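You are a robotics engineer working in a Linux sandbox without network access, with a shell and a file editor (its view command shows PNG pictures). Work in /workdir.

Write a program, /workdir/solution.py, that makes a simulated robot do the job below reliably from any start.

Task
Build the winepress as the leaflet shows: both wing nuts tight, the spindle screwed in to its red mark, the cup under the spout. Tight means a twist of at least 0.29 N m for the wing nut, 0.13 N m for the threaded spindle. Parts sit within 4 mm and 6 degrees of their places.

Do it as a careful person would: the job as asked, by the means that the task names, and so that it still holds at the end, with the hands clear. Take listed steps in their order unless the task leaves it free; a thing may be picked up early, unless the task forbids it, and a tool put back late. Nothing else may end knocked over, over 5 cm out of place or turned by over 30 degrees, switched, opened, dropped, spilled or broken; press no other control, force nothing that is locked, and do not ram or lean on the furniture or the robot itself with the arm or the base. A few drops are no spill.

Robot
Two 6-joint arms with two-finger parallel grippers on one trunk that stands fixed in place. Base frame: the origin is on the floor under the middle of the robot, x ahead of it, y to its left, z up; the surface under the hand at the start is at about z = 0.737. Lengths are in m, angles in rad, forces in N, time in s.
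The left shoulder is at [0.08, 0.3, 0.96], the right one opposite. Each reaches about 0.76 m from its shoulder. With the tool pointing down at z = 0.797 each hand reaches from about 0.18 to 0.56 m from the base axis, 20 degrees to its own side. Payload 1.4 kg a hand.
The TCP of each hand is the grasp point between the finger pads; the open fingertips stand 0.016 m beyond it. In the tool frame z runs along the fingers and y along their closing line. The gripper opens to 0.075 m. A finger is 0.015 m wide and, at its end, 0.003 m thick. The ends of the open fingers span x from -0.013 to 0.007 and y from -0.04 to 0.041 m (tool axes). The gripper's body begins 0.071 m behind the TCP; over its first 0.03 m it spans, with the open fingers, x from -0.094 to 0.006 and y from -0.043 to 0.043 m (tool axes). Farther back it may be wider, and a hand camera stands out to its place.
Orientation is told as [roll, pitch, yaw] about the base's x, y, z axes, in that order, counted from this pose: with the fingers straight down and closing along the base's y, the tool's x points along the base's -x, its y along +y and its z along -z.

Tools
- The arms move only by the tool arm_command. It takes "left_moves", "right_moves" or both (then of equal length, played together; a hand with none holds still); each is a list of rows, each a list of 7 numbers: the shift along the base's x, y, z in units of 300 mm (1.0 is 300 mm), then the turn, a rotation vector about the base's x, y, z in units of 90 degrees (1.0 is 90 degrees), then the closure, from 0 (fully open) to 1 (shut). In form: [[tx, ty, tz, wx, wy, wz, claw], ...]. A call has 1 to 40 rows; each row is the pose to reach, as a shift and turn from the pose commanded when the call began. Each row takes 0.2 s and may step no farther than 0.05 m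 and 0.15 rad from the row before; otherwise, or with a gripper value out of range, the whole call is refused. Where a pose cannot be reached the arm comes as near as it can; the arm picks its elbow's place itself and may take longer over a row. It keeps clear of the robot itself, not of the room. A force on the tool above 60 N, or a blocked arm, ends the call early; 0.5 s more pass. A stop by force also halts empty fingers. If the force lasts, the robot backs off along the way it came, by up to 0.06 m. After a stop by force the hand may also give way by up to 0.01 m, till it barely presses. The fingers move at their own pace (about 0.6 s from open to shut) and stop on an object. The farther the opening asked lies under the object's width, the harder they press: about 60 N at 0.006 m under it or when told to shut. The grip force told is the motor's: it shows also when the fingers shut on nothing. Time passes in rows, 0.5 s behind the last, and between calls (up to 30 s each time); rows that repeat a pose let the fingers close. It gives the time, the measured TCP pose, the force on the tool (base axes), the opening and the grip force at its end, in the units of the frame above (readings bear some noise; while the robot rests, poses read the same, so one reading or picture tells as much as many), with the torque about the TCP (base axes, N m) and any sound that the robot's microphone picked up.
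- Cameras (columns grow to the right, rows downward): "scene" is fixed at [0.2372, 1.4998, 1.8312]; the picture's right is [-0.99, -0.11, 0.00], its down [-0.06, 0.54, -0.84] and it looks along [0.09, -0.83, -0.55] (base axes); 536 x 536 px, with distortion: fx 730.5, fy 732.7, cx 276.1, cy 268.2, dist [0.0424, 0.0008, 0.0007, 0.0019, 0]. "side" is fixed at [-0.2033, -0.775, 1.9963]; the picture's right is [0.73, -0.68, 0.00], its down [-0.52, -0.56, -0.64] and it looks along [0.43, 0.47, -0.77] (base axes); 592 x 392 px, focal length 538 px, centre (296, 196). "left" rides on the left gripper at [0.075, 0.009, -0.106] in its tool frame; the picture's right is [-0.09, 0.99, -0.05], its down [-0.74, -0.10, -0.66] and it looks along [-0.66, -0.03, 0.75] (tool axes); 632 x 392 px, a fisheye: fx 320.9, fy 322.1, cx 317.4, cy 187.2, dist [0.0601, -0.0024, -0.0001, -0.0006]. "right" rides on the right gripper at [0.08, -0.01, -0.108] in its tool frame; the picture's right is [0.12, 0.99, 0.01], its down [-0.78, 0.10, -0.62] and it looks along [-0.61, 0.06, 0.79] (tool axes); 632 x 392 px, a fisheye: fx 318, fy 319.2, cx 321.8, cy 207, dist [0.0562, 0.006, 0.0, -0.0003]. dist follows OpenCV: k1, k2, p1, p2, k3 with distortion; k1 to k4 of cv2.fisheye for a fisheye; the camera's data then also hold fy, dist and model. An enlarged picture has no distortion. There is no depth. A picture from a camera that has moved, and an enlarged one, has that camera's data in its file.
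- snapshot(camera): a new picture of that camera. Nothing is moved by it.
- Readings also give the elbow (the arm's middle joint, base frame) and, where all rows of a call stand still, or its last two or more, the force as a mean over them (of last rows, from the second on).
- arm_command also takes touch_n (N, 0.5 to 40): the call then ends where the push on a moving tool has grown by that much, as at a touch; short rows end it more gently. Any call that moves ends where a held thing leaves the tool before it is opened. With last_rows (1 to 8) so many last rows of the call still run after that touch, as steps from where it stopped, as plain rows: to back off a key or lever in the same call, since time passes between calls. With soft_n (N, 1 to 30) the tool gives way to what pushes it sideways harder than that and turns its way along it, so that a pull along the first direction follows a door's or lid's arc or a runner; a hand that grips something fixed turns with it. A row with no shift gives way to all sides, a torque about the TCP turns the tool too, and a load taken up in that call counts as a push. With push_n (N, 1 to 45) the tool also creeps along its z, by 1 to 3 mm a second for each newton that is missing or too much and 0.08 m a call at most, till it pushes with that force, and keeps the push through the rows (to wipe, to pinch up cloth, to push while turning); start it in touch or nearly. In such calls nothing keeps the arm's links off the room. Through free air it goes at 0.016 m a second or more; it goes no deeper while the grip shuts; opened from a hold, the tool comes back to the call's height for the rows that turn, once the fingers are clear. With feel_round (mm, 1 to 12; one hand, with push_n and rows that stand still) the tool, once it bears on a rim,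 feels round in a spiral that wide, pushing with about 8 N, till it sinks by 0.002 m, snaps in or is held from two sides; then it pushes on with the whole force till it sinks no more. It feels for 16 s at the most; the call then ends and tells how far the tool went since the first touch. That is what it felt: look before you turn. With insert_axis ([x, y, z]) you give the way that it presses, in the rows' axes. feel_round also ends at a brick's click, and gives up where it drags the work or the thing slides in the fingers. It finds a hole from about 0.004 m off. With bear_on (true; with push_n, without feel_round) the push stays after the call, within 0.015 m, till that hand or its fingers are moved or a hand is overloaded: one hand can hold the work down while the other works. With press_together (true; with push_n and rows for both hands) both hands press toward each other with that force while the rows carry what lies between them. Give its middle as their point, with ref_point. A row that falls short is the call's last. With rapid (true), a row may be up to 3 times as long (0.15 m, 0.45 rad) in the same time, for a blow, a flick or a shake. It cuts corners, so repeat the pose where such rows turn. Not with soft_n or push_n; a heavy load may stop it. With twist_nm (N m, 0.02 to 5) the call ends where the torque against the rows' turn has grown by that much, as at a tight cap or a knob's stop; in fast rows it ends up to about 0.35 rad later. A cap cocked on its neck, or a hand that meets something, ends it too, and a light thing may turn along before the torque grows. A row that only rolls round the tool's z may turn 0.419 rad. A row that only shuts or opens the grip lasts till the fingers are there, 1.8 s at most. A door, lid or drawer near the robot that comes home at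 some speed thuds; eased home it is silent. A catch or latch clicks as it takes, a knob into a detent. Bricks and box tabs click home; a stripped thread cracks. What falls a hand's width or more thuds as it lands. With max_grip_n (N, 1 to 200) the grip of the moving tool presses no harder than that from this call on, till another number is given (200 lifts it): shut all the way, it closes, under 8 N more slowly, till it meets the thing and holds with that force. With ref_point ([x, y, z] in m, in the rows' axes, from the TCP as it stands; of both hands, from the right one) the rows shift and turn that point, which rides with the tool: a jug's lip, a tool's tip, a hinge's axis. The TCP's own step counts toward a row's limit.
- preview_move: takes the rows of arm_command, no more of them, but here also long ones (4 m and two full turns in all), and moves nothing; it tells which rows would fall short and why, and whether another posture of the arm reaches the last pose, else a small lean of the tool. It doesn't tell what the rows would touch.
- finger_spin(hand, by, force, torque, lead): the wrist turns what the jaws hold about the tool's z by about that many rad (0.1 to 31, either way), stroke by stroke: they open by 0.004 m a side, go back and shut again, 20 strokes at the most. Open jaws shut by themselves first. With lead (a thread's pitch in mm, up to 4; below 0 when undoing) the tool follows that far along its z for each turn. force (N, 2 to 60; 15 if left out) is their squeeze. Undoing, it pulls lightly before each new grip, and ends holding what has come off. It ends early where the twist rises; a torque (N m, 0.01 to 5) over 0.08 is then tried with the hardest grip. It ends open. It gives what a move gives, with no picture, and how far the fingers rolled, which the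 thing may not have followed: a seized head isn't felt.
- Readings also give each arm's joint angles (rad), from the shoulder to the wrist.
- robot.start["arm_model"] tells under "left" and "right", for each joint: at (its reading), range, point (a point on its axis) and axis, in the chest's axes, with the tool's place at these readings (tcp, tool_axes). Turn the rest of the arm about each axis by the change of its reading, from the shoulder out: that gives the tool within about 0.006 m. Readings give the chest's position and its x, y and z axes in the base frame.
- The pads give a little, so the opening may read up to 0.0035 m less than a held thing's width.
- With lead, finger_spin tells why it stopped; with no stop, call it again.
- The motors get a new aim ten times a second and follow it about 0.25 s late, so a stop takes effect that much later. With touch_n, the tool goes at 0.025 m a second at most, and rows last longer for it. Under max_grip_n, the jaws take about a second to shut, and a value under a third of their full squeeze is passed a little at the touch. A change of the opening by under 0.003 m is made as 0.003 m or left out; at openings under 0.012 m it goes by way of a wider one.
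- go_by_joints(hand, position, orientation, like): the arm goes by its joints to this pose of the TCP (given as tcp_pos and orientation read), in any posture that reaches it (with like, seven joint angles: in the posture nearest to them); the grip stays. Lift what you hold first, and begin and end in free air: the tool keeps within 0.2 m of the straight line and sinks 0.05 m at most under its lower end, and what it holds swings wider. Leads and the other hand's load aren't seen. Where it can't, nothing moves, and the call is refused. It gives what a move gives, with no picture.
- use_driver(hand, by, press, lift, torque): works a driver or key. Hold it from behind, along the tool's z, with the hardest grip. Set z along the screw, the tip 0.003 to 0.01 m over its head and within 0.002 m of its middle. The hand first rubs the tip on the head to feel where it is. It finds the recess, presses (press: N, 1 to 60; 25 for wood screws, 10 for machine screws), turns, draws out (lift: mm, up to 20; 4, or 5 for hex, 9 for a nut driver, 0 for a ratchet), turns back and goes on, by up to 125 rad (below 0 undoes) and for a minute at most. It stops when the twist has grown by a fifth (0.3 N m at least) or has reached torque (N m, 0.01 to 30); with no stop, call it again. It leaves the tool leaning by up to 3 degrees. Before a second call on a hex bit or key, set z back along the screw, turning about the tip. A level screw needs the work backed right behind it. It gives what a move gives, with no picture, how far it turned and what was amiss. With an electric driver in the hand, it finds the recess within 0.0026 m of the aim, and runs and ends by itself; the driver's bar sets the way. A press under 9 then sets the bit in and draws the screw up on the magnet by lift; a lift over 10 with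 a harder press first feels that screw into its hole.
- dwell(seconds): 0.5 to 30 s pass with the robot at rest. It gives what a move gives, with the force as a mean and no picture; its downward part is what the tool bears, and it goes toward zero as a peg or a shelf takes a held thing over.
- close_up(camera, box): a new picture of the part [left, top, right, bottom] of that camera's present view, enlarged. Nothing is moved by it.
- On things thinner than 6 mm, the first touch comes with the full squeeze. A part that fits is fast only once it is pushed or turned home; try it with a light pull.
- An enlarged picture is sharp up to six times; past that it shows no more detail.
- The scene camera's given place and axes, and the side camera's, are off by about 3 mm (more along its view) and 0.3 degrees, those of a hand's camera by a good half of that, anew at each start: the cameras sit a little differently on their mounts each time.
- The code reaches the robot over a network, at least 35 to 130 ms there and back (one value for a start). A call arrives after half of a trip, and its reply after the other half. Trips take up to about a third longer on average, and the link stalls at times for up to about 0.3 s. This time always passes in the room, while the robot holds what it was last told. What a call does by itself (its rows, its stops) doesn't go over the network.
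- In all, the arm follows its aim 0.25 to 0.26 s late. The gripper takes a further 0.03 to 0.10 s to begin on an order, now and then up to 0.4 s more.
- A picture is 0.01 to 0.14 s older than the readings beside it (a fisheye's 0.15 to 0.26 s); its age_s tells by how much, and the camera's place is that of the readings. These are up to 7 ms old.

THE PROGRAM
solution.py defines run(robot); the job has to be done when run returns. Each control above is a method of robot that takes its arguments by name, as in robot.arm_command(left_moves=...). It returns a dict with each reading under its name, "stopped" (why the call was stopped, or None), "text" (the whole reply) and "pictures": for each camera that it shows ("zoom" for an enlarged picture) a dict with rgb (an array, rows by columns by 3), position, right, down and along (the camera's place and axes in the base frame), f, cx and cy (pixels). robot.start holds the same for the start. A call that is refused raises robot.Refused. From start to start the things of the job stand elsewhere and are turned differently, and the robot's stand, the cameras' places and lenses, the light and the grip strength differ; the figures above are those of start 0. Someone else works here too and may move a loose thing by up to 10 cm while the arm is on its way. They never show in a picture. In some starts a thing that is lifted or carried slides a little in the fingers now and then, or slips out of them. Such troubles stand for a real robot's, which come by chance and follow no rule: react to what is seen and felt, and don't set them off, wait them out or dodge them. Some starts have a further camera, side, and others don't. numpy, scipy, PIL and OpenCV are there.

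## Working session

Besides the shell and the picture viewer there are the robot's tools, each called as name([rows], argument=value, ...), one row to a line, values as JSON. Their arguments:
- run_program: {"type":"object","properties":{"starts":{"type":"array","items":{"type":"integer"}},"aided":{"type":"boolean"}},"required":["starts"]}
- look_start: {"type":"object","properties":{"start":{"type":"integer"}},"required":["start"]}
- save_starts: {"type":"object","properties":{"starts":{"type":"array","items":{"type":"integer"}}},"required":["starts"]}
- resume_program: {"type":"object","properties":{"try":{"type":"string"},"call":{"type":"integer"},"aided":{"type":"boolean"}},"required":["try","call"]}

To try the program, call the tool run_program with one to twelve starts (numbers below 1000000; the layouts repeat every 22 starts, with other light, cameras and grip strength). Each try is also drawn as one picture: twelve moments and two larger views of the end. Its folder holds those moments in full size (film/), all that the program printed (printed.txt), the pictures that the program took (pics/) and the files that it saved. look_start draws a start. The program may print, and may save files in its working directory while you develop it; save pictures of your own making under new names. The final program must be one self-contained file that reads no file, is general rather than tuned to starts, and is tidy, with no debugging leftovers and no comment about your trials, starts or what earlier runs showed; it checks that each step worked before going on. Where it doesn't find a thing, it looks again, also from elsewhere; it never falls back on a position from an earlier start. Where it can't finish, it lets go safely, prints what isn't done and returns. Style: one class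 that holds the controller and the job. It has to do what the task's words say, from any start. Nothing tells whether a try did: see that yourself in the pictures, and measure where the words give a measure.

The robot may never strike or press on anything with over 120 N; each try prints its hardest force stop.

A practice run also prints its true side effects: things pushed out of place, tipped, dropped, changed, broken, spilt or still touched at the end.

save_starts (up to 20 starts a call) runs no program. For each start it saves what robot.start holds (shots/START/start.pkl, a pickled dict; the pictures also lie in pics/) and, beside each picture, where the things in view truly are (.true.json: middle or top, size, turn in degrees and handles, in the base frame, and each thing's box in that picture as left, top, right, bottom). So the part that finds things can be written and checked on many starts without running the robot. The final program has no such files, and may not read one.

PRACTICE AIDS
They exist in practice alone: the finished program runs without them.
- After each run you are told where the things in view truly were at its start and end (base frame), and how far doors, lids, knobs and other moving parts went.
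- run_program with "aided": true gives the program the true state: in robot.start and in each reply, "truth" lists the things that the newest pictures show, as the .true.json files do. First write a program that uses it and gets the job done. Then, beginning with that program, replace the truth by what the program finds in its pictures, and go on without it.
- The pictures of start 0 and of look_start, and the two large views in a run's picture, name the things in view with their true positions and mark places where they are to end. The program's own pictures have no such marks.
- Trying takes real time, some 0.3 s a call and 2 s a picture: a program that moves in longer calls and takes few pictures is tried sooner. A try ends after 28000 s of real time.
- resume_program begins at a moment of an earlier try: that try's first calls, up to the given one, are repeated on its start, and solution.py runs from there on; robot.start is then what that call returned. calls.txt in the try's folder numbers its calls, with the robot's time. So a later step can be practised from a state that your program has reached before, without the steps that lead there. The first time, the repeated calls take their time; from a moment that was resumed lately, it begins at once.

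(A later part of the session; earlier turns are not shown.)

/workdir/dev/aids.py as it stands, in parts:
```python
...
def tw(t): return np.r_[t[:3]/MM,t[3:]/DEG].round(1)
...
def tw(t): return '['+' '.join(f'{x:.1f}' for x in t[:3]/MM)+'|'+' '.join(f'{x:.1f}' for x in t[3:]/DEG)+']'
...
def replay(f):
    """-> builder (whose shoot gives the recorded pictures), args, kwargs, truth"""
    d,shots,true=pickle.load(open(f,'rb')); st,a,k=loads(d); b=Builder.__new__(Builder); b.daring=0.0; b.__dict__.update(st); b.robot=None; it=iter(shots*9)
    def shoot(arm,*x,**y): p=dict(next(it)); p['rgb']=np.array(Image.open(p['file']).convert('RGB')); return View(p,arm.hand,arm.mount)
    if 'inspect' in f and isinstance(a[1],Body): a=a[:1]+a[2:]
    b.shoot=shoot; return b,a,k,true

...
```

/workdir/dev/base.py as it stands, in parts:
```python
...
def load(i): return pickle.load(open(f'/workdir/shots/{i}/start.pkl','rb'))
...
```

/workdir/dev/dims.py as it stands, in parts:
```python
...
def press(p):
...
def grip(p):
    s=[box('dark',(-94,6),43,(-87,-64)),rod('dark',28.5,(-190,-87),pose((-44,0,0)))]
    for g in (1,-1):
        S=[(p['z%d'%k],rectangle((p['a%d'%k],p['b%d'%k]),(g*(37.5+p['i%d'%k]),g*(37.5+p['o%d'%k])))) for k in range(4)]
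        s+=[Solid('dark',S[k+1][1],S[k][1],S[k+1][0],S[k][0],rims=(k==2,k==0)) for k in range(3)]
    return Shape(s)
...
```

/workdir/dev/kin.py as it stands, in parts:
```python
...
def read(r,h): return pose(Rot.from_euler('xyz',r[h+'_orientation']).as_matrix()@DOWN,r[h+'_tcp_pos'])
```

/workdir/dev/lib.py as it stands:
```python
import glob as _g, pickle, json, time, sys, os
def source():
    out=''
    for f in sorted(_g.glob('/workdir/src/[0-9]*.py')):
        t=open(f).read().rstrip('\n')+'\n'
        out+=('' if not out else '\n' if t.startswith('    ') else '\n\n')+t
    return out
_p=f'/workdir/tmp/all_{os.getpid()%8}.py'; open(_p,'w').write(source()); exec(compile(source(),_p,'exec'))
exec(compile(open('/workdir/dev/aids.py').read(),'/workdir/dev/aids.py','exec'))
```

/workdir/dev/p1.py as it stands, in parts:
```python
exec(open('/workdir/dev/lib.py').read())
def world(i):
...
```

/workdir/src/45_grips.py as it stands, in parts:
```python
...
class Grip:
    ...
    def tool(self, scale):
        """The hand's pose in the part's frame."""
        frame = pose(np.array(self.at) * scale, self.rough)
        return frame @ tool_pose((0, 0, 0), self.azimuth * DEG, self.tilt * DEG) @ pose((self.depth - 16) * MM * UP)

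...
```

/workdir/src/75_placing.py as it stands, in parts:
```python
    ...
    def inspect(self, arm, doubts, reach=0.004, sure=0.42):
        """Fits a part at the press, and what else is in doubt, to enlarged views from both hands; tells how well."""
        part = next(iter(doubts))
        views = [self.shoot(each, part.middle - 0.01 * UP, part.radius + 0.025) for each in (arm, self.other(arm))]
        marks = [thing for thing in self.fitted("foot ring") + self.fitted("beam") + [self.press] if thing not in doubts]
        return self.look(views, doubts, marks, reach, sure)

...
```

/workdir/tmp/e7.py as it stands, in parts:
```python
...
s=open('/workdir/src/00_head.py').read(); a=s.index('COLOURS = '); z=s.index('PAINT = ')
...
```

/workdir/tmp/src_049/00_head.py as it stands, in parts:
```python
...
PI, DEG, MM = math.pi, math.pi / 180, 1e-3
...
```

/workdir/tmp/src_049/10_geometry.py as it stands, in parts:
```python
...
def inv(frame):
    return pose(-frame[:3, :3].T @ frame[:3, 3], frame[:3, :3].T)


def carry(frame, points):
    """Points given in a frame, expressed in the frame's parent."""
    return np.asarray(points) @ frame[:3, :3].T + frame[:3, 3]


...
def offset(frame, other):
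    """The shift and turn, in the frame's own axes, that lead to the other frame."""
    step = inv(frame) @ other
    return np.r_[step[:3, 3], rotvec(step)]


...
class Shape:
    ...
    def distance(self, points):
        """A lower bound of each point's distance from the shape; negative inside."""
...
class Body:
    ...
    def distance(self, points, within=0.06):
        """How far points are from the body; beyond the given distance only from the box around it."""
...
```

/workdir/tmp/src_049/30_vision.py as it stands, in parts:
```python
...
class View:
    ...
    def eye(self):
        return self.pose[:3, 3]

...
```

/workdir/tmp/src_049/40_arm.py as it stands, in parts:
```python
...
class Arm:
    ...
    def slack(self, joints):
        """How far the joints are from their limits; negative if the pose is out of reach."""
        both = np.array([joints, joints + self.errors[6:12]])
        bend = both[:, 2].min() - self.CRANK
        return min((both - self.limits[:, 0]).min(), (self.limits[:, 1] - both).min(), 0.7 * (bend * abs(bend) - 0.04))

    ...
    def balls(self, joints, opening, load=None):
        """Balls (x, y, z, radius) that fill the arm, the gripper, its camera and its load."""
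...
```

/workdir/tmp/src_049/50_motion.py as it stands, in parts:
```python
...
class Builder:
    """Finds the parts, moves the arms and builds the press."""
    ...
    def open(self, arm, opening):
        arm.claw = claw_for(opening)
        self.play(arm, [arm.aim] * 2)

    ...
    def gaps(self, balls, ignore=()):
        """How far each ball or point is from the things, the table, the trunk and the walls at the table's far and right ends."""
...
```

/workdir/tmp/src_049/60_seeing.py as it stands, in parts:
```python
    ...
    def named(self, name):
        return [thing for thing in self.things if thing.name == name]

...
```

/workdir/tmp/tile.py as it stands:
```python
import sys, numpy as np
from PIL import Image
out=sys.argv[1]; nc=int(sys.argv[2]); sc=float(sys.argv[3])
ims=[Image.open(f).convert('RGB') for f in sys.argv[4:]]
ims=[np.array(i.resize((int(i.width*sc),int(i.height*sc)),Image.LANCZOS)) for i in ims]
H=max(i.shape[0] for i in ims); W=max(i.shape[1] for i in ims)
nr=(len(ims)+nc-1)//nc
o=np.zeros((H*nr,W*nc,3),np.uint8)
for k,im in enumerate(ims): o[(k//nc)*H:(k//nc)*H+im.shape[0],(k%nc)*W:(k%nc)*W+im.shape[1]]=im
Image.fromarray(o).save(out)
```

```bash
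cd /workdir && awk '/look over the staves/{f=1} f' runs/050_start40/log.txt | cut -c1-260 | awk '!/^   leg/ || /^   leg.*[0-9][0-9]\./' | head -110
```

```text
66 65 63 66 64 73 63 62 64 65 62 top ring 1.57 0 [0.712, -0.215, 0.735]; beam 1.51 0 [0.574, -0.471, 0.739]; plate 1.41 0 [0.586, 0.407, 0.756]; block 1.66 0 [0.308, -0.493, 0.745]; wing nut 1.36 0 [0.366, -0.293, 0.734]; wing nut 1.47 0.63 [0.33, -0.043, 0.73
plan top ring 1.3 right 90 48 1.5; -;
  look581 r[-4.6 0.3 -1.6|-0.1 -0.5 0.1] top [1.1 -0.5 -0.1|0.2 0.1 4.7] 74/74
  look583 r[-0.8 -0.2 -0.3|0.0 -0.1 0.0] top [-0.8 1.6 -0.0|-0.0 0.0 0.0] 74/74
closed 22.0 21.8 [-3.1 0.5 -0.9|-0.2 -0.4 -0.1]
  look589 r[0.0 0.0 0.0|0.0 0.0 0.0] top [1.2 -2.1 -1.1|0.1 -0.1 0.6] 59/59
in hand [-1.7 -0.9 -1.5|-0.4 -0.3 -0.6]
  [590 stopped in row 4 (right hand): the held thing left the tool; =m]
travel: the top ring slipped out of the fingers
Trying to set the top ring: the top ring slipped out of the fingers.
## FAIL: call 590 t=773.3
64 66 63 66 65 74 58 64 62 64 64 top ring 1.57 0.0 [0.712, -0.221, 0.735]; beam 1.52 0 [0.574, -0.47, 0.739]; plate 1.44 0 [0.587, 0.408, 0.756]; block 1.66 0 [0.308, -0.493, 0.745]; wing nut 1.36 0 [0.367, -0.293, 0.734]; wing nut 1.47 0.67 [0.33, -0.043, 0.7
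  look620 r[-2.2 -2.7 -0.9|0.7 -0.2 0.1] top [-2.6 -0.6 0.1|-0.2 0.0 0.4] 76/68
  look622 r[-1.8 -2.5 -1.4|0.4 -0.2 0.0] top [0.5 -0.7 0.2|-0.1 -0.0 0.1] 76/69
closed 21.6 21.8 [0.5 -0.4 -0.2|-0.1 0.2 0.0]
  look627 r[0.0 0.0 0.0|0.0 0.0 0.0] top [0.9 -1.3 0.5|-0.0 0.1 0.4] 64/64
in hand [-0.4 0.7 0.4|-0.3 0.1 -0.3]
  look633 r[0.5 1.1 0.5|-0.1 0.2 -0.3] top [0.1 0.2 -0.1|0.2 0.0 -0.0] 58/59
line up [-4.9 -0.3 -6.3|-0.8 -0.1 -0.9]
  look639 r[0.3 0.4 0.4|-0.0 0.1 -0.1] top [-0.0 0.0 -0.1|-0.1 -0.0 -0.0] 55/58
line up [0.3 0.8 0.1|0.1 -0.2 -0.1]
  look642 r[-0.0 0.6 -0.1|-0.1 0.1 -0.1] top [-0.0 -0.0 0.1|-0.0 -0.0 0.0] 58/61
seek [-0.3 -0.3 -4.5|-0.1 0.1 0.0] [-0.1  0.8 -0.8]
  look645 r[0.3 -0.2 0.3|0.1 0.0 -0.0] top [-0.0 0.0 -0.2|0.1 0.0 -0.0] 57/60
line up [1.0 0.9 -2.2|0.1 -0.3 0.0]
  look648 r[0.2 -0.8 -0.0|0.1 0.0 -0.0] top [0.1 0.2 0.0|0.0 -0.1 -0.0] 57/60
line up [0.7 -0.3 -0.7|-0.1 -0.1 0.2]
  look651 r[-0.4 -0.6 -0.4|0.1 -0.0 0.1] top [-0.0 0.1 -0.0|0.1 -0.0 -0.0] 58/60
seat [-0.6 0.7 1.3|0.2 0.1 -0.0]
  look655 r[0.2 1.5 0.4|-0.3 0.0 -0.1] top [-0.0 -0.5 -0.9|-0.3 0.1 -0.0] 66/63
seat [-0.6 0.3 -0.9|-0.1 0.2 0.0]
## set the top ring real 1516: call 655 t=871.7
plan plate 2.0 left 0 43 1.5; -;
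  look658 l[-1.9 -0.8 -0.7|0.3 -0.3 -0.2] plat[-2.1 -0.9 -0.0|0.2 -0.1 0.5] 68/68
  look660 l[0.0 -0.1 -0.1|0.1 0.0 -0.1] plat[0.0 -0.4 -0.0|0.1 -0.0 0.1] 68/68
closed 24.6 25.5 [1.3 -0.9 -1.1|0.2 0.4 0.1]
  look664 l[0.0 0.0 0.0|0.0 0.0 0.0] plat[-2.9 0.4 -0.7|0.2 2.4 -0.0] 65/65
in hand [0.1 -0.2 -0.8|-0.0 2.2 0.3]
  look671 l[-0.3 0.1 -1.4|-0.7 0.2 0.0] plat[0.5 0.0 -0.9|0.2 -1.7 0.0] top [0.4 0.6 -0.1|-0.1 -0.0 -0.0] 58/58
line up [1.2 -1.4 -11.0|-0.9 1.3 -0.4]
  look677 l[0.2 -1.6 0.9|0.0 0.1 0.2] plat[-0.3 0.0 0.1|-0.1 0.1 -0.0] top [-0.3 -0.2 -0.0|-0.1 -0.0 0.0] 55/58
line up [-0.7 0.5 1.1|0.1 -0.1 0.1]
seek [-1.0 0.8 -8.3|-0.1 0.1 0.1] [ 1.  -1.7 -0.6]
  look681 l[0.4 0.9 0.1|-0.0 0.0 0.0] plat[-1.3 -0.5 1.4|-0.8 1.8 -0.0] foot[-0.6 -0.0 -0.0|0.0 0.0 0.0] 59/67
line up [2.6 -0.8 -3.2|0.7 -1.9 -0.1]
  look687 l[1.0 1.6 0.6|-0.1 0.1 -0.1] plat[-1.4 -0.3 -0.4|-0.1 1.0 0.0] foot[0.2 0.3 -0.0|0.0 0.0 -0.0] 61/68
line up [2.5 -1.7 2.9|0.0 -1.2 -0.2]
  look693 l[-0.7 -0.4 -0.2|0.1 -0.1 0.0] plat[0.2 -0.1 -0.3|-0.1 0.1 0.0] foot[0.2 -0.1 -0.0|0.0 0.0 -0.0] 50/66
line up [-0.2 0.1 0.0|0.2 -0.1 -0.0]
  look696 l[-0.6 -1.3 -0.7|0.2 -0.0 0.1] plat[1.1 0.1 0.1|-0.1 -1.0 -0.0] 60/67
seek [1.5 -0.2 -3.1|-0.4 -1.0 -0.2] [-3.4  2.6  6.3]
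  look699 l[1.6 1.4 0.3|-0.2 0.2 -0.1] plat[1.4 -0.0 -0.2|-0.1 -1.1 -0.0] 68/66
seek [1.9 0.5 -8.3|-0.5 -2.0 -0.4] [ 0.9 -2.   0.8]
  look702 l[-0.8 1.6 -0.5|-0.2 -0.1 -0.1] plat[-0.0 0.3 0.1|-0.4 0.1 -0.0] 63/66
line up [-2.0 -1.7 -3.4|0.5 0.4 0.1]
  look708 l[-0.4 1.2 -0.2|-0.1 -0.1 -0.1] plat[-0.3 0.1 -0.0|0.1 0.5 0.0] 62/65
line up [-2.2 -1.6 -1.9|-0.1 0.1 -0.3]
  look714 l[-0.4 0.5 0.3|-0.1 -0.1 -0.1] plat[-0.5 0.0 -0.1|-0.1 0.7 0.0] 64/65
line up [-2.2 -1.1 -1.7|0.0 -0.3 -0.2]
  look720 l[-1.1 0.8 -0.6|-0.1 -0.2 -0.1] plat[-0.8 0.2 0.1|0.4 0.6 0.0] 70/63
line up [-0.8 -0.5 -2.4|-0.4 -0.2 -0.1]
  look723 l[-1.0 -0.0 -0.5|-0.0 -0.1 0.2] plat[-0.6 0.1 0.0|-0.0 0.8 0.0] 65/64
seat [2.7 1.1 5.9|0.4 0.0 -0.0]
  look726 l[1.4 -0.2 0.6|-0.0 0.2 0.1] plat[-0.6 -0.2 -0.2|0.1 0.8 0.0] 64/63
line up [-1.9 -0.9 -3.1|-0.5 -0.5 -0.0]
  look732 l[-2.7 -0.7 -0.7|0.0 -0.4 0.2] plat[-0.7 0.2 0.1|0.1 0.6 0.0] 56/63
line up [-2.8 -0.8 -3.9|-0.6 0.3 0.1]
  look738 l[-1.9 -0.6 -0.5|-0.0 -0.3 0.2] plat[-1.1 0.0 -0.0|0.2 0.3 0.0] 46/62
line up [-2.8 -1.1 -4.2|-0.7 0.5 0.3]
Trying to set the plate: the left hand meets something.
## FAIL: call 740 t=960.7
  [742 heard: thud, thud, thud]
   leg [27.43 -1.78 28.28]
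travel: the left arm is caught
   leg [27.53 -3.08 26.78]
travel: the left arm is caught
   leg [28.93 -3.78 27.28]
travel: the left arm is caught
Trying to set the plate: the left arm is caught.
## FAIL: call 745 t=978.6
   leg [28.27 -2.97 28.14]
travel: the left arm is caught
   leg [27.07 -4.47 28.94]
travel: the left arm is caught
   leg [28.07 -3.47 29.94]
travel: the left arm is caught
Trying to set the plate: the left arm is caught.
## FAIL: call 750 t=990.3
   leg [25.41 -4.67 26.26]
travel: the left arm is caught
   leg [25.91 -3.47 27.16]
travel: the left arm is caught
   leg [25.61 -4.27 27.66]
travel: the left arm is caught
Trying to set the plate: the left arm is caught.
## FAIL: call 755 t=1001.3
   leg [26.42 -4.27 26.75]
travel: the left arm is caught
   leg [25.12 -3.37 27.45]
travel: the left arm is caught
   leg [27.62 -3.57 27.25]
travel: the left arm is caught
Trying to set the plate: the left arm is caught.
## FAIL: call 760 t=1012.8
   leg [27.89 -2.2  28.31]
travel: the left arm is caught
   leg [28.59 -3.5  29.01]
travel: the left arm is caught
   leg [28.49 -3.5  28.11]
travel: the left arm is caught
```

View /workdir/runs/050_start40/film.png

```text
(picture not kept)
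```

```bash
cd /workdir && cat src/20_parts.py | sed -n 1,131p; ls runs/050_start40/rec | tail -12; grep -n "def replay" -A12 dev/aids.py dev/lib.py | cut -c1-200
```

```text
# ---------------------------------------------------------------- the kit (in millimetres, at its nominal size)

BOARD_TOP, TRAY_TOP, SHOULDER, STUD_TOP, POST_Y, CUP_X = 11.5, 61.8, 185.0, 211.5, 92.0, -122.0
SLOT_RADIUS, SLOT_FLOOR, FOOT_HEIGHT, STAVE_LENGTH = 56.0, 4.0, 18.0, 75.0
CONE_TOP, TOP_HEIGHT, GROOVE = 84.0, 15.2, 9.0
STAVE_TOP = TRAY_TOP + SLOT_FLOOR + STAVE_LENGTH
BEAM_HEIGHT, BUSH_TOP, RED_MARK, HANDLE_Z = 13.7, 23.8, 25.0, 94.0
RACK_PLACES = [(x, y, 6.0) for x in (-30, 30) for y in (-90, -45, 0, 45, 90)]
TOP_RIM, NO_RIMS = {"rims": (False, True)}, {"rims": (False, False)}


def press_shape():
    """Board, tray and posts. The origin is on the table, under the middle of the tray; the spout points to -x."""
    solids = [box("board", (-159.5, 93.8), 134.3, (0, BOARD_TOP)),
              rod("board", 26.3, (0, BOARD_TOP + 0.2), pose((CUP_X, 0, 0)), **TOP_RIM),
              rod("cream", 29.2, (0, BOARD_TOP + 0.1), pose((CUP_X, 0, 0)), **TOP_RIM),
              box("cream", 85, 125, (58, TRAY_TOP), rims=(True, False)),
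              box("cream", (81.5, 85), 125, (TRAY_TOP, 70), **TOP_RIM),
              box("cream", (-105.8, -85), 11.2, (58, TRAY_TOP))]
    for side in (1, -1):
        post = pose((0, side * POST_Y, 0))
        solids += [box("cream", 85, (side * 121.5, side * 125), (TRAY_TOP, 70), **TOP_RIM),
                   box("cream", (-85, -81.5), (side * 11.2, side * 125), (TRAY_TOP, 70), **TOP_RIM),
                   box("cream", (-105.8, -81.5), (side * 7.8, side * 11.2), (TRAY_TOP, 70), **TOP_RIM),
                   rod("steel", 10, (TRAY_TOP, 74), post, rims=(True, False)),
                   rod("steel", (10, 6), (74, 84), post, **NO_RIMS),
                   rod("steel", 6, (84, SHOULDER), post, **TOP_RIM),
                   rod("steel", 3.9, (SHOULDER, STUD_TOP), post, **TOP_RIM)]
        solids += [rod("red", (11.5, 8), (BOARD_TOP, 58), pose((x, side * 105, 0))) for x in (65, -65)]
        solids += [rod("steel", 5.3, (BOARD_TOP, 15.3), pose((x, side * 120, 0)), **TOP_RIM) for x in (-145.2, -100.2)]
    return Shape(solids)


def slot_frame(index):
    """A slot's floor in the foot ring: x runs along the slot, y outward."""
    return turn(z=index * 36 * DEG) @ pose((0, SLOT_RADIUS, SLOT_FLOOR))


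def foot_shape():
    solids = [rod("red", 68.6, (0, FOOT_HEIGHT))]
    for end in (1, -1):
        solids += [box("red", (end * 64, end * 100.7), (side * 11.1, side * 16.8), (0, 11.7)) for side in (1, -1)]
        solids.append(box("red", (end * 64, end * 81), 11.1, (0, 11.7)))
    slots = [box("red", 13.3, 5.3, (0, FOOT_HEIGHT - SLOT_FLOOR), slot_frame(k), **TOP_RIM) for k in range(10)]
    return Shape(solids, [rod("red", 46.3, (0, FOOT_HEIGHT))] + slots)


def nut_shape():
    wing = [(6.5, 4), (14.2, 6), (20.8, 14), (20.8, 18.8), (18, 22), (13, 21.5), (6.5, 12)]
    wings = [Solid("brass", wing, wing, -2, 2, turn(z=angle) @ turn(x=PI / 2)) for angle in (0, PI)]
    return Shape([rod("brass", (8.8, 7), (0, 12.5))] + wings, [rod("brass", 4.1, (0, 12.5))])


def spindle_shape():
    return Shape([rod("steel", 5.85, (0, RED_MARK), rims=(True, False)), rod("mark", 6, (RED_MARK, 29.8)),
                  rod("steel", 5.85, (29.8, 85), **NO_RIMS), rod("steel", 10, (85, 101.3)),
                  rod("black", 5.8, (-28.2, 28.2), pose((0, 0, HANDLE_Z)) @ turn(y=PI / 2))])


SHAPES = {
    "press": press_shape(), "foot ring": foot_shape(), "wing nut": nut_shape(), "spindle": spindle_shape(),
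    "stave": Shape([box("beech", 13, 5, (0.4, STAVE_LENGTH - 0.4))]),
    "rack": Shape([box("rack", 55, 112, (0, 20))],
                  [box("rack", 14, 6, (0, 14), pose(place), **TOP_RIM) for place in RACK_PLACES]),
    "full rack": Shape([box("rack", 55, 112, (0, 20))]
                       + [box("beech", 13, 5, (0, STAVE_LENGTH), pose(place), **TOP_RIM) for place in RACK_PLACES]),
    "top ring": Shape([rod("red", 68.5, (0, 15.2))], [rod("red", 46.4, (0, 15.2))]),
    "plate": Shape([rod("beech", 43.9, (0, 15.5)), rod("steel", 12.9, (15.5, 58))]),
    "beam": Shape([box("red", 107.9, 13.9, (0, 13.6)), rod("brass", 13.3, (13.6, 23.8))],
                  [rod("red", 7.6, (0, 23.8))] + [rod("red", 4.4, (0, 13.6), pose((x, 0, 0))) for x in (POST_Y, -POST_Y)]),
    "cup": Shape([rod("enamel", (23.9, 26), (0, 41.6))], [rod("enamel", 23.8, (3, 41.6), **TOP_RIM)]),
    "block": Shape([box("rack", 28, 28, (0, 36))]),
    "leaflet": Shape([Solid("paper", *[[(0, 0), (215, 0), (160, 278)]] * 2, -223, 223, turn(x=PI / 2))]),
    "table": Shape([box("green", (-260, 400), 640, (-30, 0))]),
    "trunk": Shape([box("dark", (-200, 178), 450, (-900, -97)), rod("dark", 50, (-110, 900), pose((-50, 0, 0)))]
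                   + [rod("dark", 68, (-110, 50), pose((60, y, 0))) for y in (300, -300)]),
}

COUNTS = {"stave": 10, "wing nut": 2}

# How a part may be tipped (degrees about x and y) as it lies on the table, and over how much of a turn to look for it.
TIPPED = {"wing nut": [(98, 0), (116, 0), (0, 0)], "spindle": [(87.3, 0)], "stave": [(90, 0), (0, 90), (0, 0)],
          "block": [(0, 0), (90, 0)]}
FALLEN = {"beam": [(90, 0)], "cup": [(87, 0)], "plate": [(126, 0)]}
PERIOD = {"press": PI / 2, "leaflet": PI / 2, "top ring": 0, "plate": 0, "cup": 0, "wing nut": 2 * PI, "spindle": 2 * PI}


def rests(name, scale, fallen=False):
    """The poses in which a part may lie on the table with its middle over the origin."""
    for x, y in TIPPED.get(name, [(0, 0)]) + FALLEN.get(name, []) * fallen:
        frame = turn(x * DEG, y * DEG)
        middle = carry(frame, SHAPES[name].middle) * (name != "leaflet")
        yield shifted(frame, -scale * np.r_[middle[:2], carry(frame, SHAPES[name].corners)[:, 2].min()])


# ---------------------------------------------------------------- the gripper (in millimetres, tool axes)

# Sections of a finger: z, its span along x, and how far its inner and outer faces lie beyond the opening.
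FINGER = [(16, -5, 4.9, 0, 2.9), (-9, -28, 5.2, 0.6, 7.1), (-42, -57.5, 5.6, 2.7, 20.2), (-54, -80, 5.8, 3.4, 24.8),
          (-66, -94, 6, 4, 26)]


def finger_solids(opening, sections=FINGER):
    solids = []
    for side in (1, -1):
        cuts = [rectangle((x0, x1), (side * (opening / 2 + inner), side * (opening / 2 + outer)))
                for _, x0, x1, inner, outer in sections]
        solids += [Solid("dark", cuts[k + 1], cuts[k], sections[k + 1][0], sections[k][0], rims=(False, k == 0))
                   for k in range(len(sections) - 1)]
    return solids


@functools.lru_cache(None)
def gripper_shape(opening):
    return Shape(finger_solids(opening) + [box("dark", (-94, 6), 43, (-87, -66)),
                                           rod("dark", 29, (-200, -87), pose((-44, 0, 0)))])


@functools.lru_cache(None)
def gripper_balls(opening):
    """Balls (x, y, z, radius; in metres) that fill the gripper."""
    balls, sections = [], np.array(FINGER[::-1])
    for z in (14.6, 10.5, 6, 0, -8, -18, -32, -52):
        x0, x1, inner, outer = [np.interp(z, sections[:, 0], column) for column in sections[:, 1:].T]
        radius = (outer - inner) / 2
        balls += [(x, side * (opening / 2 + inner + radius), z, radius)
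                  for x in np.linspace(x0 + radius, x1 - radius, 4) for side in (1, -1)]
    balls += [(-85, side * (opening / 2 + 13), -64, 11) for side in (1, -1)]
    balls += [(x, y, -76, 14) for x in (-82, -56, -30, -6) for y in (-31, 0, 31)]
    balls += [(-44, 0, z, 32) for z in (-105, -140, -175)] + [(-78, 0, -100, 17)]
    return np.array(balls) * MM
sight481.pkl
sight483.pkl
sight517.pkl
sight519.pkl
sight581.pkl
sight583.pkl
sight620.pkl
sight622.pkl
sight658.pkl
sight660.pkl
sight85.pkl
sight87.pkl
dev/aids.py:150:def replay(f):
dev/aids.py-151-    """-> builder (whose shoot gives the recorded pictures), args, kwargs, truth"""
dev/aids.py-152-    d,shots,true=pickle.load(open(f,'rb')); st,a,k=loads(d); b=Builder.__new__(Builder); b.daring=0.0; b.__dict__.update(st); b.robot=None; it=iter(shots*9)
dev/aids.py-153-    def shoot(arm,*x,**y): p=dict(next(it)); p['rgb']=np.array(Image.open(p['file']).convert('RGB')); return View(p,arm.hand,arm.mount)
dev/aids.py-154-    if 'inspect' in f and isinstance(a[1],Body): a=a[:1]+a[2:]
dev/aids.py-155-    b.shoot=shoot; return b,a,k,true
dev/aids.py-156-
dev/aids.py-157-def rezero(b):
dev/aids.py-158-    for a in b.arms: a.droop=np.array([0,-5,18,-18,0,0])*1e-3; a.aim=a.joints; a.command=a.forward(a.aim+a.lead-a.droop)
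dev/aids.py-159-def views_of(i):
dev/aids.py-160-    d,V=pickle.load(open(f'/workdir/state/views{i}.pkl','rb')); b=Builder.__new__(Builder); b.__dict__.update(loads(d)); b.robot=None
dev/aids.py-161-    return b,[View(p,Body('hand',gripper_shape(4),l),m) for p,l,m in V]
dev/aids.py-162-def chartpic(c,layer=1):
```

```bash
cd /workdir && cat src/40_arm.py
```

```text
# ---------------------------------------------------------------- one arm

TOOL_DOWN = np.diag([-1.0, 1.0, -1.0])
FULL_OPENING = 0.075


def tool_pose(at, azimuth, tilt):
    """A tool pose with a level closing line; the fingers lean from straight down toward the azimuth."""
    return pose(at, rot(azimuth * UP) @ rot([0, -tilt, 0]) @ TOOL_DOWN)


def claw_for(opening):
    return float(np.clip(1 - opening / FULL_OPENING, 0, 1))


def camera_pose(picture):
    axes = np.c_[picture["right"], picture["down"], picture["along"]]
    return pose(picture["position"], Rotation.from_matrix(axes).as_matrix())


class Arm:
    """Kinematics of an arm, and a running estimate of how its true hand differs from the readings.

    Joint angles are (swing, shoulder, elbow, wrist pitch, wrist yaw, roll) as read, signed alike for both arms.
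    The errors are the joints' backlash (6), their offsets (6), their sag (3), a shift of the whole arm (3) and
    the shift and turn of the camera on its bracket (6)."""

    LEAD, UPPER, FORE, CRANK, WRIST = 0.02, 0.264, 0.2523, 0.2402, 0.074
    TOOL = np.array([0.044, 0.0, 0.1662])
    HOME = np.array([0.0, 0.47, 1.615, 1.057, 0.0, 0.0])  # here the offsets leave the TCP's place true
    PLAY = np.array([0.0022, 0.0022, 0.0015, 0.004, 0.006, 0.006])
    FRICTION = np.array([0.001, 0.004, 0.0015, 0.011, 0.007, 0.009])  # how far each joint trails its command
    DROOPS = np.array([[-20, -50, -40, -80, -35, -35], [20, 45, 110, 35, 35, 35]]) / 1000  # how far each may rest off it

    def __init__(self, name, start):
        self.name, self.side = name, 1 if name == "left" else -1
        model = start["arm_model"][name]
        self.base = np.array(start["chest position"]) + [*model["point"][0][:2], model["point"][1][2]]
        self.limits = np.delete(np.array(model["range"]), 2, 0) - np.array([0, 0, 0, 0, PI / 2, 0])[:, None]
        self.limits[0], self.limits[2, 0], self.limits[4] = (-1.9, 1.9), self.CRANK + 0.12, (-1.35, 1.35)
        self.home = self.forward(self.HOME)
        self.home_motion = self.home[:3, :3] @ self.motions(self.HOME)[:3]
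        self.errors = np.r_[np.zeros(12), 0.0015, 0.004, 0.015, np.zeros(9)]
        self.doubt = np.diag(np.r_[self.PLAY, 0.007, 0.004, 0.018, 0.06, 0.025, 0.045, 0.003, 0.004, 0.01,
                                   0.001, 0.001, 0.002, [0.001] * 3, [0.003] * 3] ** 2)
        self.hand = Body("hand", gripper_shape(75))
        self.held = self.grip = self.lay = None  # the part in the hand, how it is held and how it lay before
        self.joints = self.inverse(self.reading(start))
        self.lead, self.claw = np.zeros(6), 0.0
        self.anchor()
        self.mount = inv(self.reading(start)) @ camera_pose(start["pictures"][name])
        self.camera = View(start["pictures"][name], self.hand, self.mount)
        self.update(start)

    def reading(self, reply):
        axes = Rotation.from_euler("xyz", reply[self.name + "_orientation"]).as_matrix() @ TOOL_DOWN
        return pose(reply[self.name + "_tcp_pos"], axes)

    def links(self, joints):
        """Shoulder, elbow, pitch joint and wrist centre; the wrist's axes; the tool's pose."""
        swing, shoulder, elbow, pitch, yaw, roll = joints
        out = np.array([math.cos(swing), math.sin(swing), 0])
        points = [self.base + self.LEAD * out]
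        for length, angle in ((self.UPPER, shoulder), (self.FORE, shoulder + elbow - self.CRANK),
                              (self.WRIST, shoulder + elbow + pitch)):
            points.append(points[-1] + length * (math.sin(angle) * out + math.cos(angle) * UP))
        wrist = rot(swing * UP) @ rot([0, shoulder + elbow + pitch, 0])
        axes = wrist @ rot([yaw, 0, 0]) @ rot(roll * UP)
        return points, wrist, pose(points[-1] + axes @ self.TOOL, axes)

    def forward(self, joints):
        """The tool's pose as it is read."""
        return self.links(joints)[2]

    def inverse(self, tool):
        """Joint angles for a tool pose as it is read, whatever the limits; if it is too far, the elbow bends back."""
        centre = tool[:3, 3] - tool[:3, :3] @ self.TOOL - self.base
        swing = heading(centre)
        axes = rot(-swing * UP) @ tool[:3, :3]
        lean = math.atan2(axes[0, 2], axes[2, 2]) % (2 * PI)
        out = norm(centre[:2]) - self.LEAD - self.WRIST * math.sin(lean)
        high = centre[2] - self.WRIST * math.cos(lean)
        cosine = (out ** 2 + high ** 2 - self.UPPER ** 2 - self.FORE ** 2) / (2 * self.UPPER * self.FORE)
        bend = math.acos(max(-1.0, cosine)) if cosine < 1 else 1 - cosine
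        shoulder = math.atan2(out, high) - math.atan2(self.FORE * math.sin(bend), self.UPPER + self.FORE * math.cos(bend))
        return np.array([swing, shoulder, bend + self.CRANK, lean - shoulder - bend - self.CRANK,
                         -math.asin(max(-1.0, min(1.0, axes[1, 2]))), math.atan2(axes[1, 0], axes[1, 1])])

    def slack(self, joints):
        """How far the joints are from their limits; negative if the pose is out of reach."""
        both = np.array([joints, joints + self.errors[6:12]])
        bend = both[:, 2].min() - self.CRANK
        return min((both - self.limits[:, 0]).min(), (self.limits[:, 1] - both).min(), 0.7 * (bend * abs(bend) - 0.04))

    def levers(self, joints):
        """How much of its greatest load shoulder, elbow and wrist pitch each bear."""
        angles = np.cumsum(joints[1:4]) - [0, self.CRANK, 0]
        lengths = [self.UPPER, self.FORE, self.WRIST + 0.04 * math.cos(joints[4])]
        return np.cumsum((lengths * np.sin(angles))[::-1])[::-1] / [0.4, 0.3, 0.11]

    def joint_errors(self, joints):
        return self.errors[:6] + self.errors[6:12] + np.r_[0, self.errors[12:15] * self.levers(joints), 0, 0]

    def place(self, joints):
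        """Where the hand truly is at these joint angles."""
        return shifted(self.forward(joints + self.joint_errors(joints)), self.shift) @ self.bracket

    def solve(self, true_pose):
        """The joint angles at which the hand truly is at this pose."""
        joints = self.inverse(shifted(true_pose @ inv(self.bracket), -self.shift))
        return joints - self.joint_errors(joints - self.errors[6:12])

    def commands(self, route):
        """The poses to command, a row each, so that the soft and sticky joints follow a route of joint angles."""
        poses = [self.command]
        for joints in route:
            self.lead, self.aim = np.clip(self.lead + 5 * (joints - self.aim), -self.FRICTION, self.FRICTION), joints
            poses += line(poses[-1], self.forward(np.clip(joints + self.lead - self.droop, *self.limits.T)), 0.048)
        return poses[1:]

    def anchor(self):
        """Works out anew, from where the arm stands and its usual droop, which pose is commanded."""
        self.aim, self.droop = self.joints, np.array([0, -0.005, 0.018, -0.018, 0, 0])
        self.command = self.forward(self.aim + self.lead - self.droop)

    def trim(self, share):
        """Puts a share of the way that the joints are off their aim down to their droop."""
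        miss = np.clip(share * (self.joints - self.aim), *(self.DROOPS - self.droop))
        self.droop, self.aim = self.droop + miss, self.aim + miss

    @property
    def grips(self):
        """Whether something keeps the jaws from closing as far as they are told."""
        return self.opening > (1 - self.claw) * FULL_OPENING + 0.003

    @property
    def lag(self):
        """From where the hand is to where it is meant to be."""
        return (self.forward(self.aim) - self.read)[:3, 3]

    def motions(self, joints):
        """How each joint shifts and turns the hand, in the hand's axes."""
        points, wrist, tool = self.links(joints)
        axes = np.array([UP, wrist[:, 1], wrist[:, 1], wrist[:, 1], wrist[:, 0], tool[:3, 2]])
        arms = tool[:3, 3] - np.array([self.base, *points, points[3]])
        return np.r_[tool[:3, :3].T @ np.cross(axes, arms).T, tool[:3, :3].T @ axes.T]

    def influence(self, joints):
        """How each of the errors shifts and turns the hand, in the hand's axes."""
        truly = joints + self.joint_errors(joints)
        motions, shifts = self.motions(truly), np.r_[self.forward(truly)[:3, :3].T, np.zeros((3, 3))]
        return np.c_[motions, motions - shifts @ self.home_motion, motions[:, 1:4] * self.levers(joints), shifts, np.eye(6)]

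    def hand_doubt(self):
        influence = self.influence(self.joints)
        return influence @ self.doubt @ influence.T

    def believe(self, errors, doubt):
        self.errors, self.doubt = errors, (doubt + doubt.T) / 2
        self.shift = errors[15:18] + (self.home - self.forward(self.HOME + errors[6:12]))[:3, 3]
        self.bracket = nudged(np.eye(4), errors[18:])
        self.hand.local = self.place(self.joints)

    def loosen(self, kept):
        """Forgets all but a part of what is known about the backlash."""
        keep = np.r_[np.ones(6) * kept, np.ones(18)]
        fresh = np.diag((1 - keep ** 2) * np.r_[self.PLAY, np.zeros(18)] ** 2)
        self.believe(self.errors * keep, self.doubt * np.outer(keep, keep) + fresh)

    def distrust(self, shift):
        """Allows that the whole arm may be off by about this much more."""
        self.doubt = self.doubt + np.diag(np.r_[np.zeros(15), [shift ** 2] * 3, np.zeros(6)])

    def update(self, reply):
        """Takes in the readings of a reply."""
        self.opening, self.squeeze, self.force, self.torque = [
            np.array(reply[self.name + key])[()] for key in ("_width", "_grasp_force", "_wrist_force", "_ft_torque")]
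        self.hand.shape = gripper_shape(max(0, round(self.opening / MM)))
        self.stand_at(self.reading(reply))

    def stand_at(self, read):
        before, self.read, self.joints = self.joints, read, self.inverse(read)
        self.loosen(0.97 * np.exp(-np.abs(self.joints - before) / 0.25))

    def learn(self, seen_pose, noise=0.0, left=0.0):
        """Takes in the hand's pose as seen: either a measurement and its noise, or an estimate and the doubt left."""
        doubt = self.hand_doubt() + noise
        gain = self.doubt @ self.influence(self.joints).T @ np.linalg.inv(doubt)
        self.believe(self.errors + gain @ offset(self.place(self.joints), seen_pose),
                     self.doubt - gain @ (doubt - left) @ gain.T)

    def stance(self, point, azimuth, dip, far):
        """The hand's pose in which the camera sees a point, clear of the fingers, in this direction and at this distance."""
        squint = math.atan2(-self.mount[0, 2], self.mount[2, 2]) - 20 * DEG
        turned = tool_pose((0, 0, 0), azimuth, PI / 2 - dip - squint)
        eye = point - far * tool_pose((0, 0, 0), azimuth, PI / 2 - dip)[:3, 2]
        return shifted(turned, eye - carry(turned, self.mount[:3, 3]))

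    def paced(self, corners):
        """Joint angles along straight lines through the corners, a row apart, starting and ending gently."""
        fine = np.vstack([np.linspace(first, last, 7) for first, last in zip(corners, corners[1:])])
        tools = [self.forward(joints) for joints in fine]
        steps = np.array([offset(first, last) for first, last in zip(tools, tools[1:])])
        rows = np.r_[0, np.cumsum(np.maximum(norm(steps[:, :3], axis=1) / 0.036, norm(steps[:, 3:], axis=1) / 0.125))]
        marks = np.r_[0, np.cumsum([0.5] + [1] * int(rows[-1]) + [0.5])]
        return list(np.array([np.interp(marks / marks[-1] * rows[-1], rows, column) for column in fine.T]).T)

    def balls(self, joints, opening, load=None):
        """Balls (x, y, z, radius) that fill the arm, the gripper, its camera and its load."""
        (shoulder, elbow, pitch, centre), wrist, tool = self.links(joints + self.joint_errors(joints))
        stalk = np.linspace([-0.012, 0, -0.12], self.mount[:3, 3] - 0.011 * self.mount[:3, 2], 9)
        hand = np.r_[gripper_balls(round(opening / MM)), np.c_[stalk, [0.007] * 8 + [0.017]]]
        if load is not None:
            hand = np.r_[hand, np.c_[load, np.zeros(len(load))]]
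        links = np.r_[np.linspace(elbow, pitch, 6), [0.25 * shoulder + 0.75 * elbow],
                      [centre - 0.06 * wrist[:, 0], (pitch + centre) / 2 - 0.04 * wrist[:, 0]]]
        middles = np.r_[carry(tool @ self.bracket, hand[:, :3]), links] + self.shift
        return np.c_[middles, np.r_[hand[:, 3], [0.055, 0.055] + [0.042] * 7]]

    def apart(self, balls, joints=None):
        """How near each set of balls comes to this arm."""
        own = self.balls(self.joints if joints is None else joints, self.opening)
        return np.min([norm(balls[..., :3] - ball[:3], axis=-1) - balls[..., 3] - ball[3]
                       for ball in np.r_[own[:2], own[own[:, 3] > 0.01]]], (0, -1))
```

```bash
cd /workdir && cat > tmp/t50.py <<'EOF'
exec(open('/workdir/dev/lib.py').read())
import glob
ims=[]
for n in (681,693,699,702,708,714,720,723,726,732,738):
    f=[g for g in glob.glob('/workdir/runs/050_start40/rec/inspect*.pkl') if n-3<=int(g.split('inspect')[1][:-4])<=n][0]
    b,a,k,tr=replay(f); arm=a[0]; Builder.note=lambda *a,**k:None
    b.inspect(*a,**k)
    top=b.named('top ring')[0]; balls=arm.balls(arm.joints,arm.opening)
    g=top.distance(balls[:,:3],0.1)-balls[:,3]
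    cor=carry(arm.hand.pose,arm.hand.shape.corners*MM)
    print(n,'gap',(g.min()/MM).round(1),'ball',(carry(inv(arm.hand.pose),balls[g.argmin(),:3])/MM).round(0),'all',(b.gaps(balls,[arm.held]).min()/MM).round(1),'plate',(carry(inv(b.press.pose),arm.held.at)/MM).round(1),'inhand',tw(offset(np.eye(4),arm.held.local@arm.grip.tool(b.scale))),'F',arm.force,'lag',(arm.lag/MM).round(1),'droop',(arm.droop*1000).round(0), 'slack',round(arm.slack(arm.joints),3))
    if n in (702,738):
        d,shots,true=pickle.load(open(f,'rb')); ims+=[s['file'] for s in shots]
print(*ims)
EOF
python3 tmp/t50.py 2>&1 | sed 's/  */ /g' > tmp/o.txt; head -n -1 tmp/o.txt | grep -v look; python3 tmp/tile.py tmp/v.png 2 1 $(tail -1 tmp/o.txt)
```

```text
681 gap 10.3 ball [ -2. 22. -32.] all 10.3 plate [-0.5 2.4 84.8] inhand [0.5 0.0 -2.0|0.5 2.4 -0.1] F [ 0.7 0.3 -0.9] lag [ 0.5 -0.3 1.1] droop [-2. 6. 3. 10. -2. 3.] slack 0.581
693 gap 6.4 ball [ -2. -22. -32.] all 6.4 plate [ 0.5 0.2 81.5] inhand [1.1 -0.2 -1.7|0.6 3.4 -0.3] F [-0.5 0.6 -1.7] lag [-0.1 -0.7 0.4] droop [-2. 10. 6. 6. -1. 2.] slack 0.716
699 gap 3.3 ball [ -2. 22. -32.] all 3.3 plate [ 2.2 -0.6 70.2] inhand [1.0 0.1 -1.1|0.8 1.3 -0.4] F [ 0.9 -2. 0.8] lag [-0.3 1.6 -0.3] droop [-2. 10. 6. 6. -1. 2.] slack 0.741
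702 gap 5.0 ball [ -2. 22. -32.] all 5.0 plate [ 2.6 -0.2 67.6] inhand [0.9 0.7 -1.1|1.1 1.4 -0.7] F [-2.4 2.3 -1.4] lag [-0.8 0.9 -1.4] droop [-2. 10. 6. 6. -1. 2.] slack 0.675
708 gap 4.3 ball [ -5. -26. -52.] all 4.3 plate [ 2.7 -0.4 66.2] inhand [0.8 0.7 -1.0|1.0 1.9 -0.6] F [-2.3 1.7 1.2] lag [-1.5 1.1 -1.6] droop [ 1. 8. 1. -9. 5. 3.] slack 0.689
714 gap 4.0 ball [ -5. -26. -52.] all 4.0 plate [ 2.3 -0.8 65.9] inhand [0.6 0.7 -0.9|1.1 2.6 -0.7] F [ 1.5 -0.8 3.6] lag [-1.6 1. -1.7] droop [ 1. 5. -4. -23. 0. -2.] slack 0.701
720 gap 4.1 ball [ -5. -26. -52.] all 4.1 plate [ 0.9 -0.2 66.6] inhand [0.7 0.6 -1.2|0.8 3.3 -0.4] F [ 1.4 -0.7 6.3] lag [-0.4 1. -1.1] droop [ 2. 2. -2. -44. 3. -3.] slack 0.747
723 gap 4.1 ball [ -5. -26. -52.] all 4.1 plate [ 0.9 -0.2 66.6] inhand [0.7 0.6 -1.2|0.8 3.3 -0.4] F [ 1.4 -0.7 6.3] lag [-0.4 1. -1.1] droop [ 2. 2. -2. -44. 3. -3.] slack 0.747
726 gap 3.7 ball [ -5. -26. -52.] all 3.7 plate [ 2.7 -1.2 66.9] inhand [0.5 0.7 -1.1|0.8 4.0 -0.4] F [-1.4 2. 12.1] lag [-2.2 1.3 -3.7] droop [ 2. 2. -2. -44. 3. -3.] slack 0.768
732 gap 3.8 ball [ -5. -26. -52.] all 3.8 plate [ 2.5 -1.4 68.2] inhand [0.5 0.5 -1.1|0.6 5.5 -0.3] F [ 0.2 0.3 13.4] lag [-1.7 0.3 -1.3] droop [ 0. -2. -12. -61. -12. 7.] slack 0.848
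738 gap 3.9 ball [ -5. -26. -52.] all 3.9 plate [ 2.7 -1.2 68.5] inhand [1.0 0.3 -1.7|0.5 5.8 -0.2] F [-3.7 2. 18.4] lag [-2.5 0.9 -2.6] droop [ 0. -7. -17. -80. -19. 23.] slack 0.858
```

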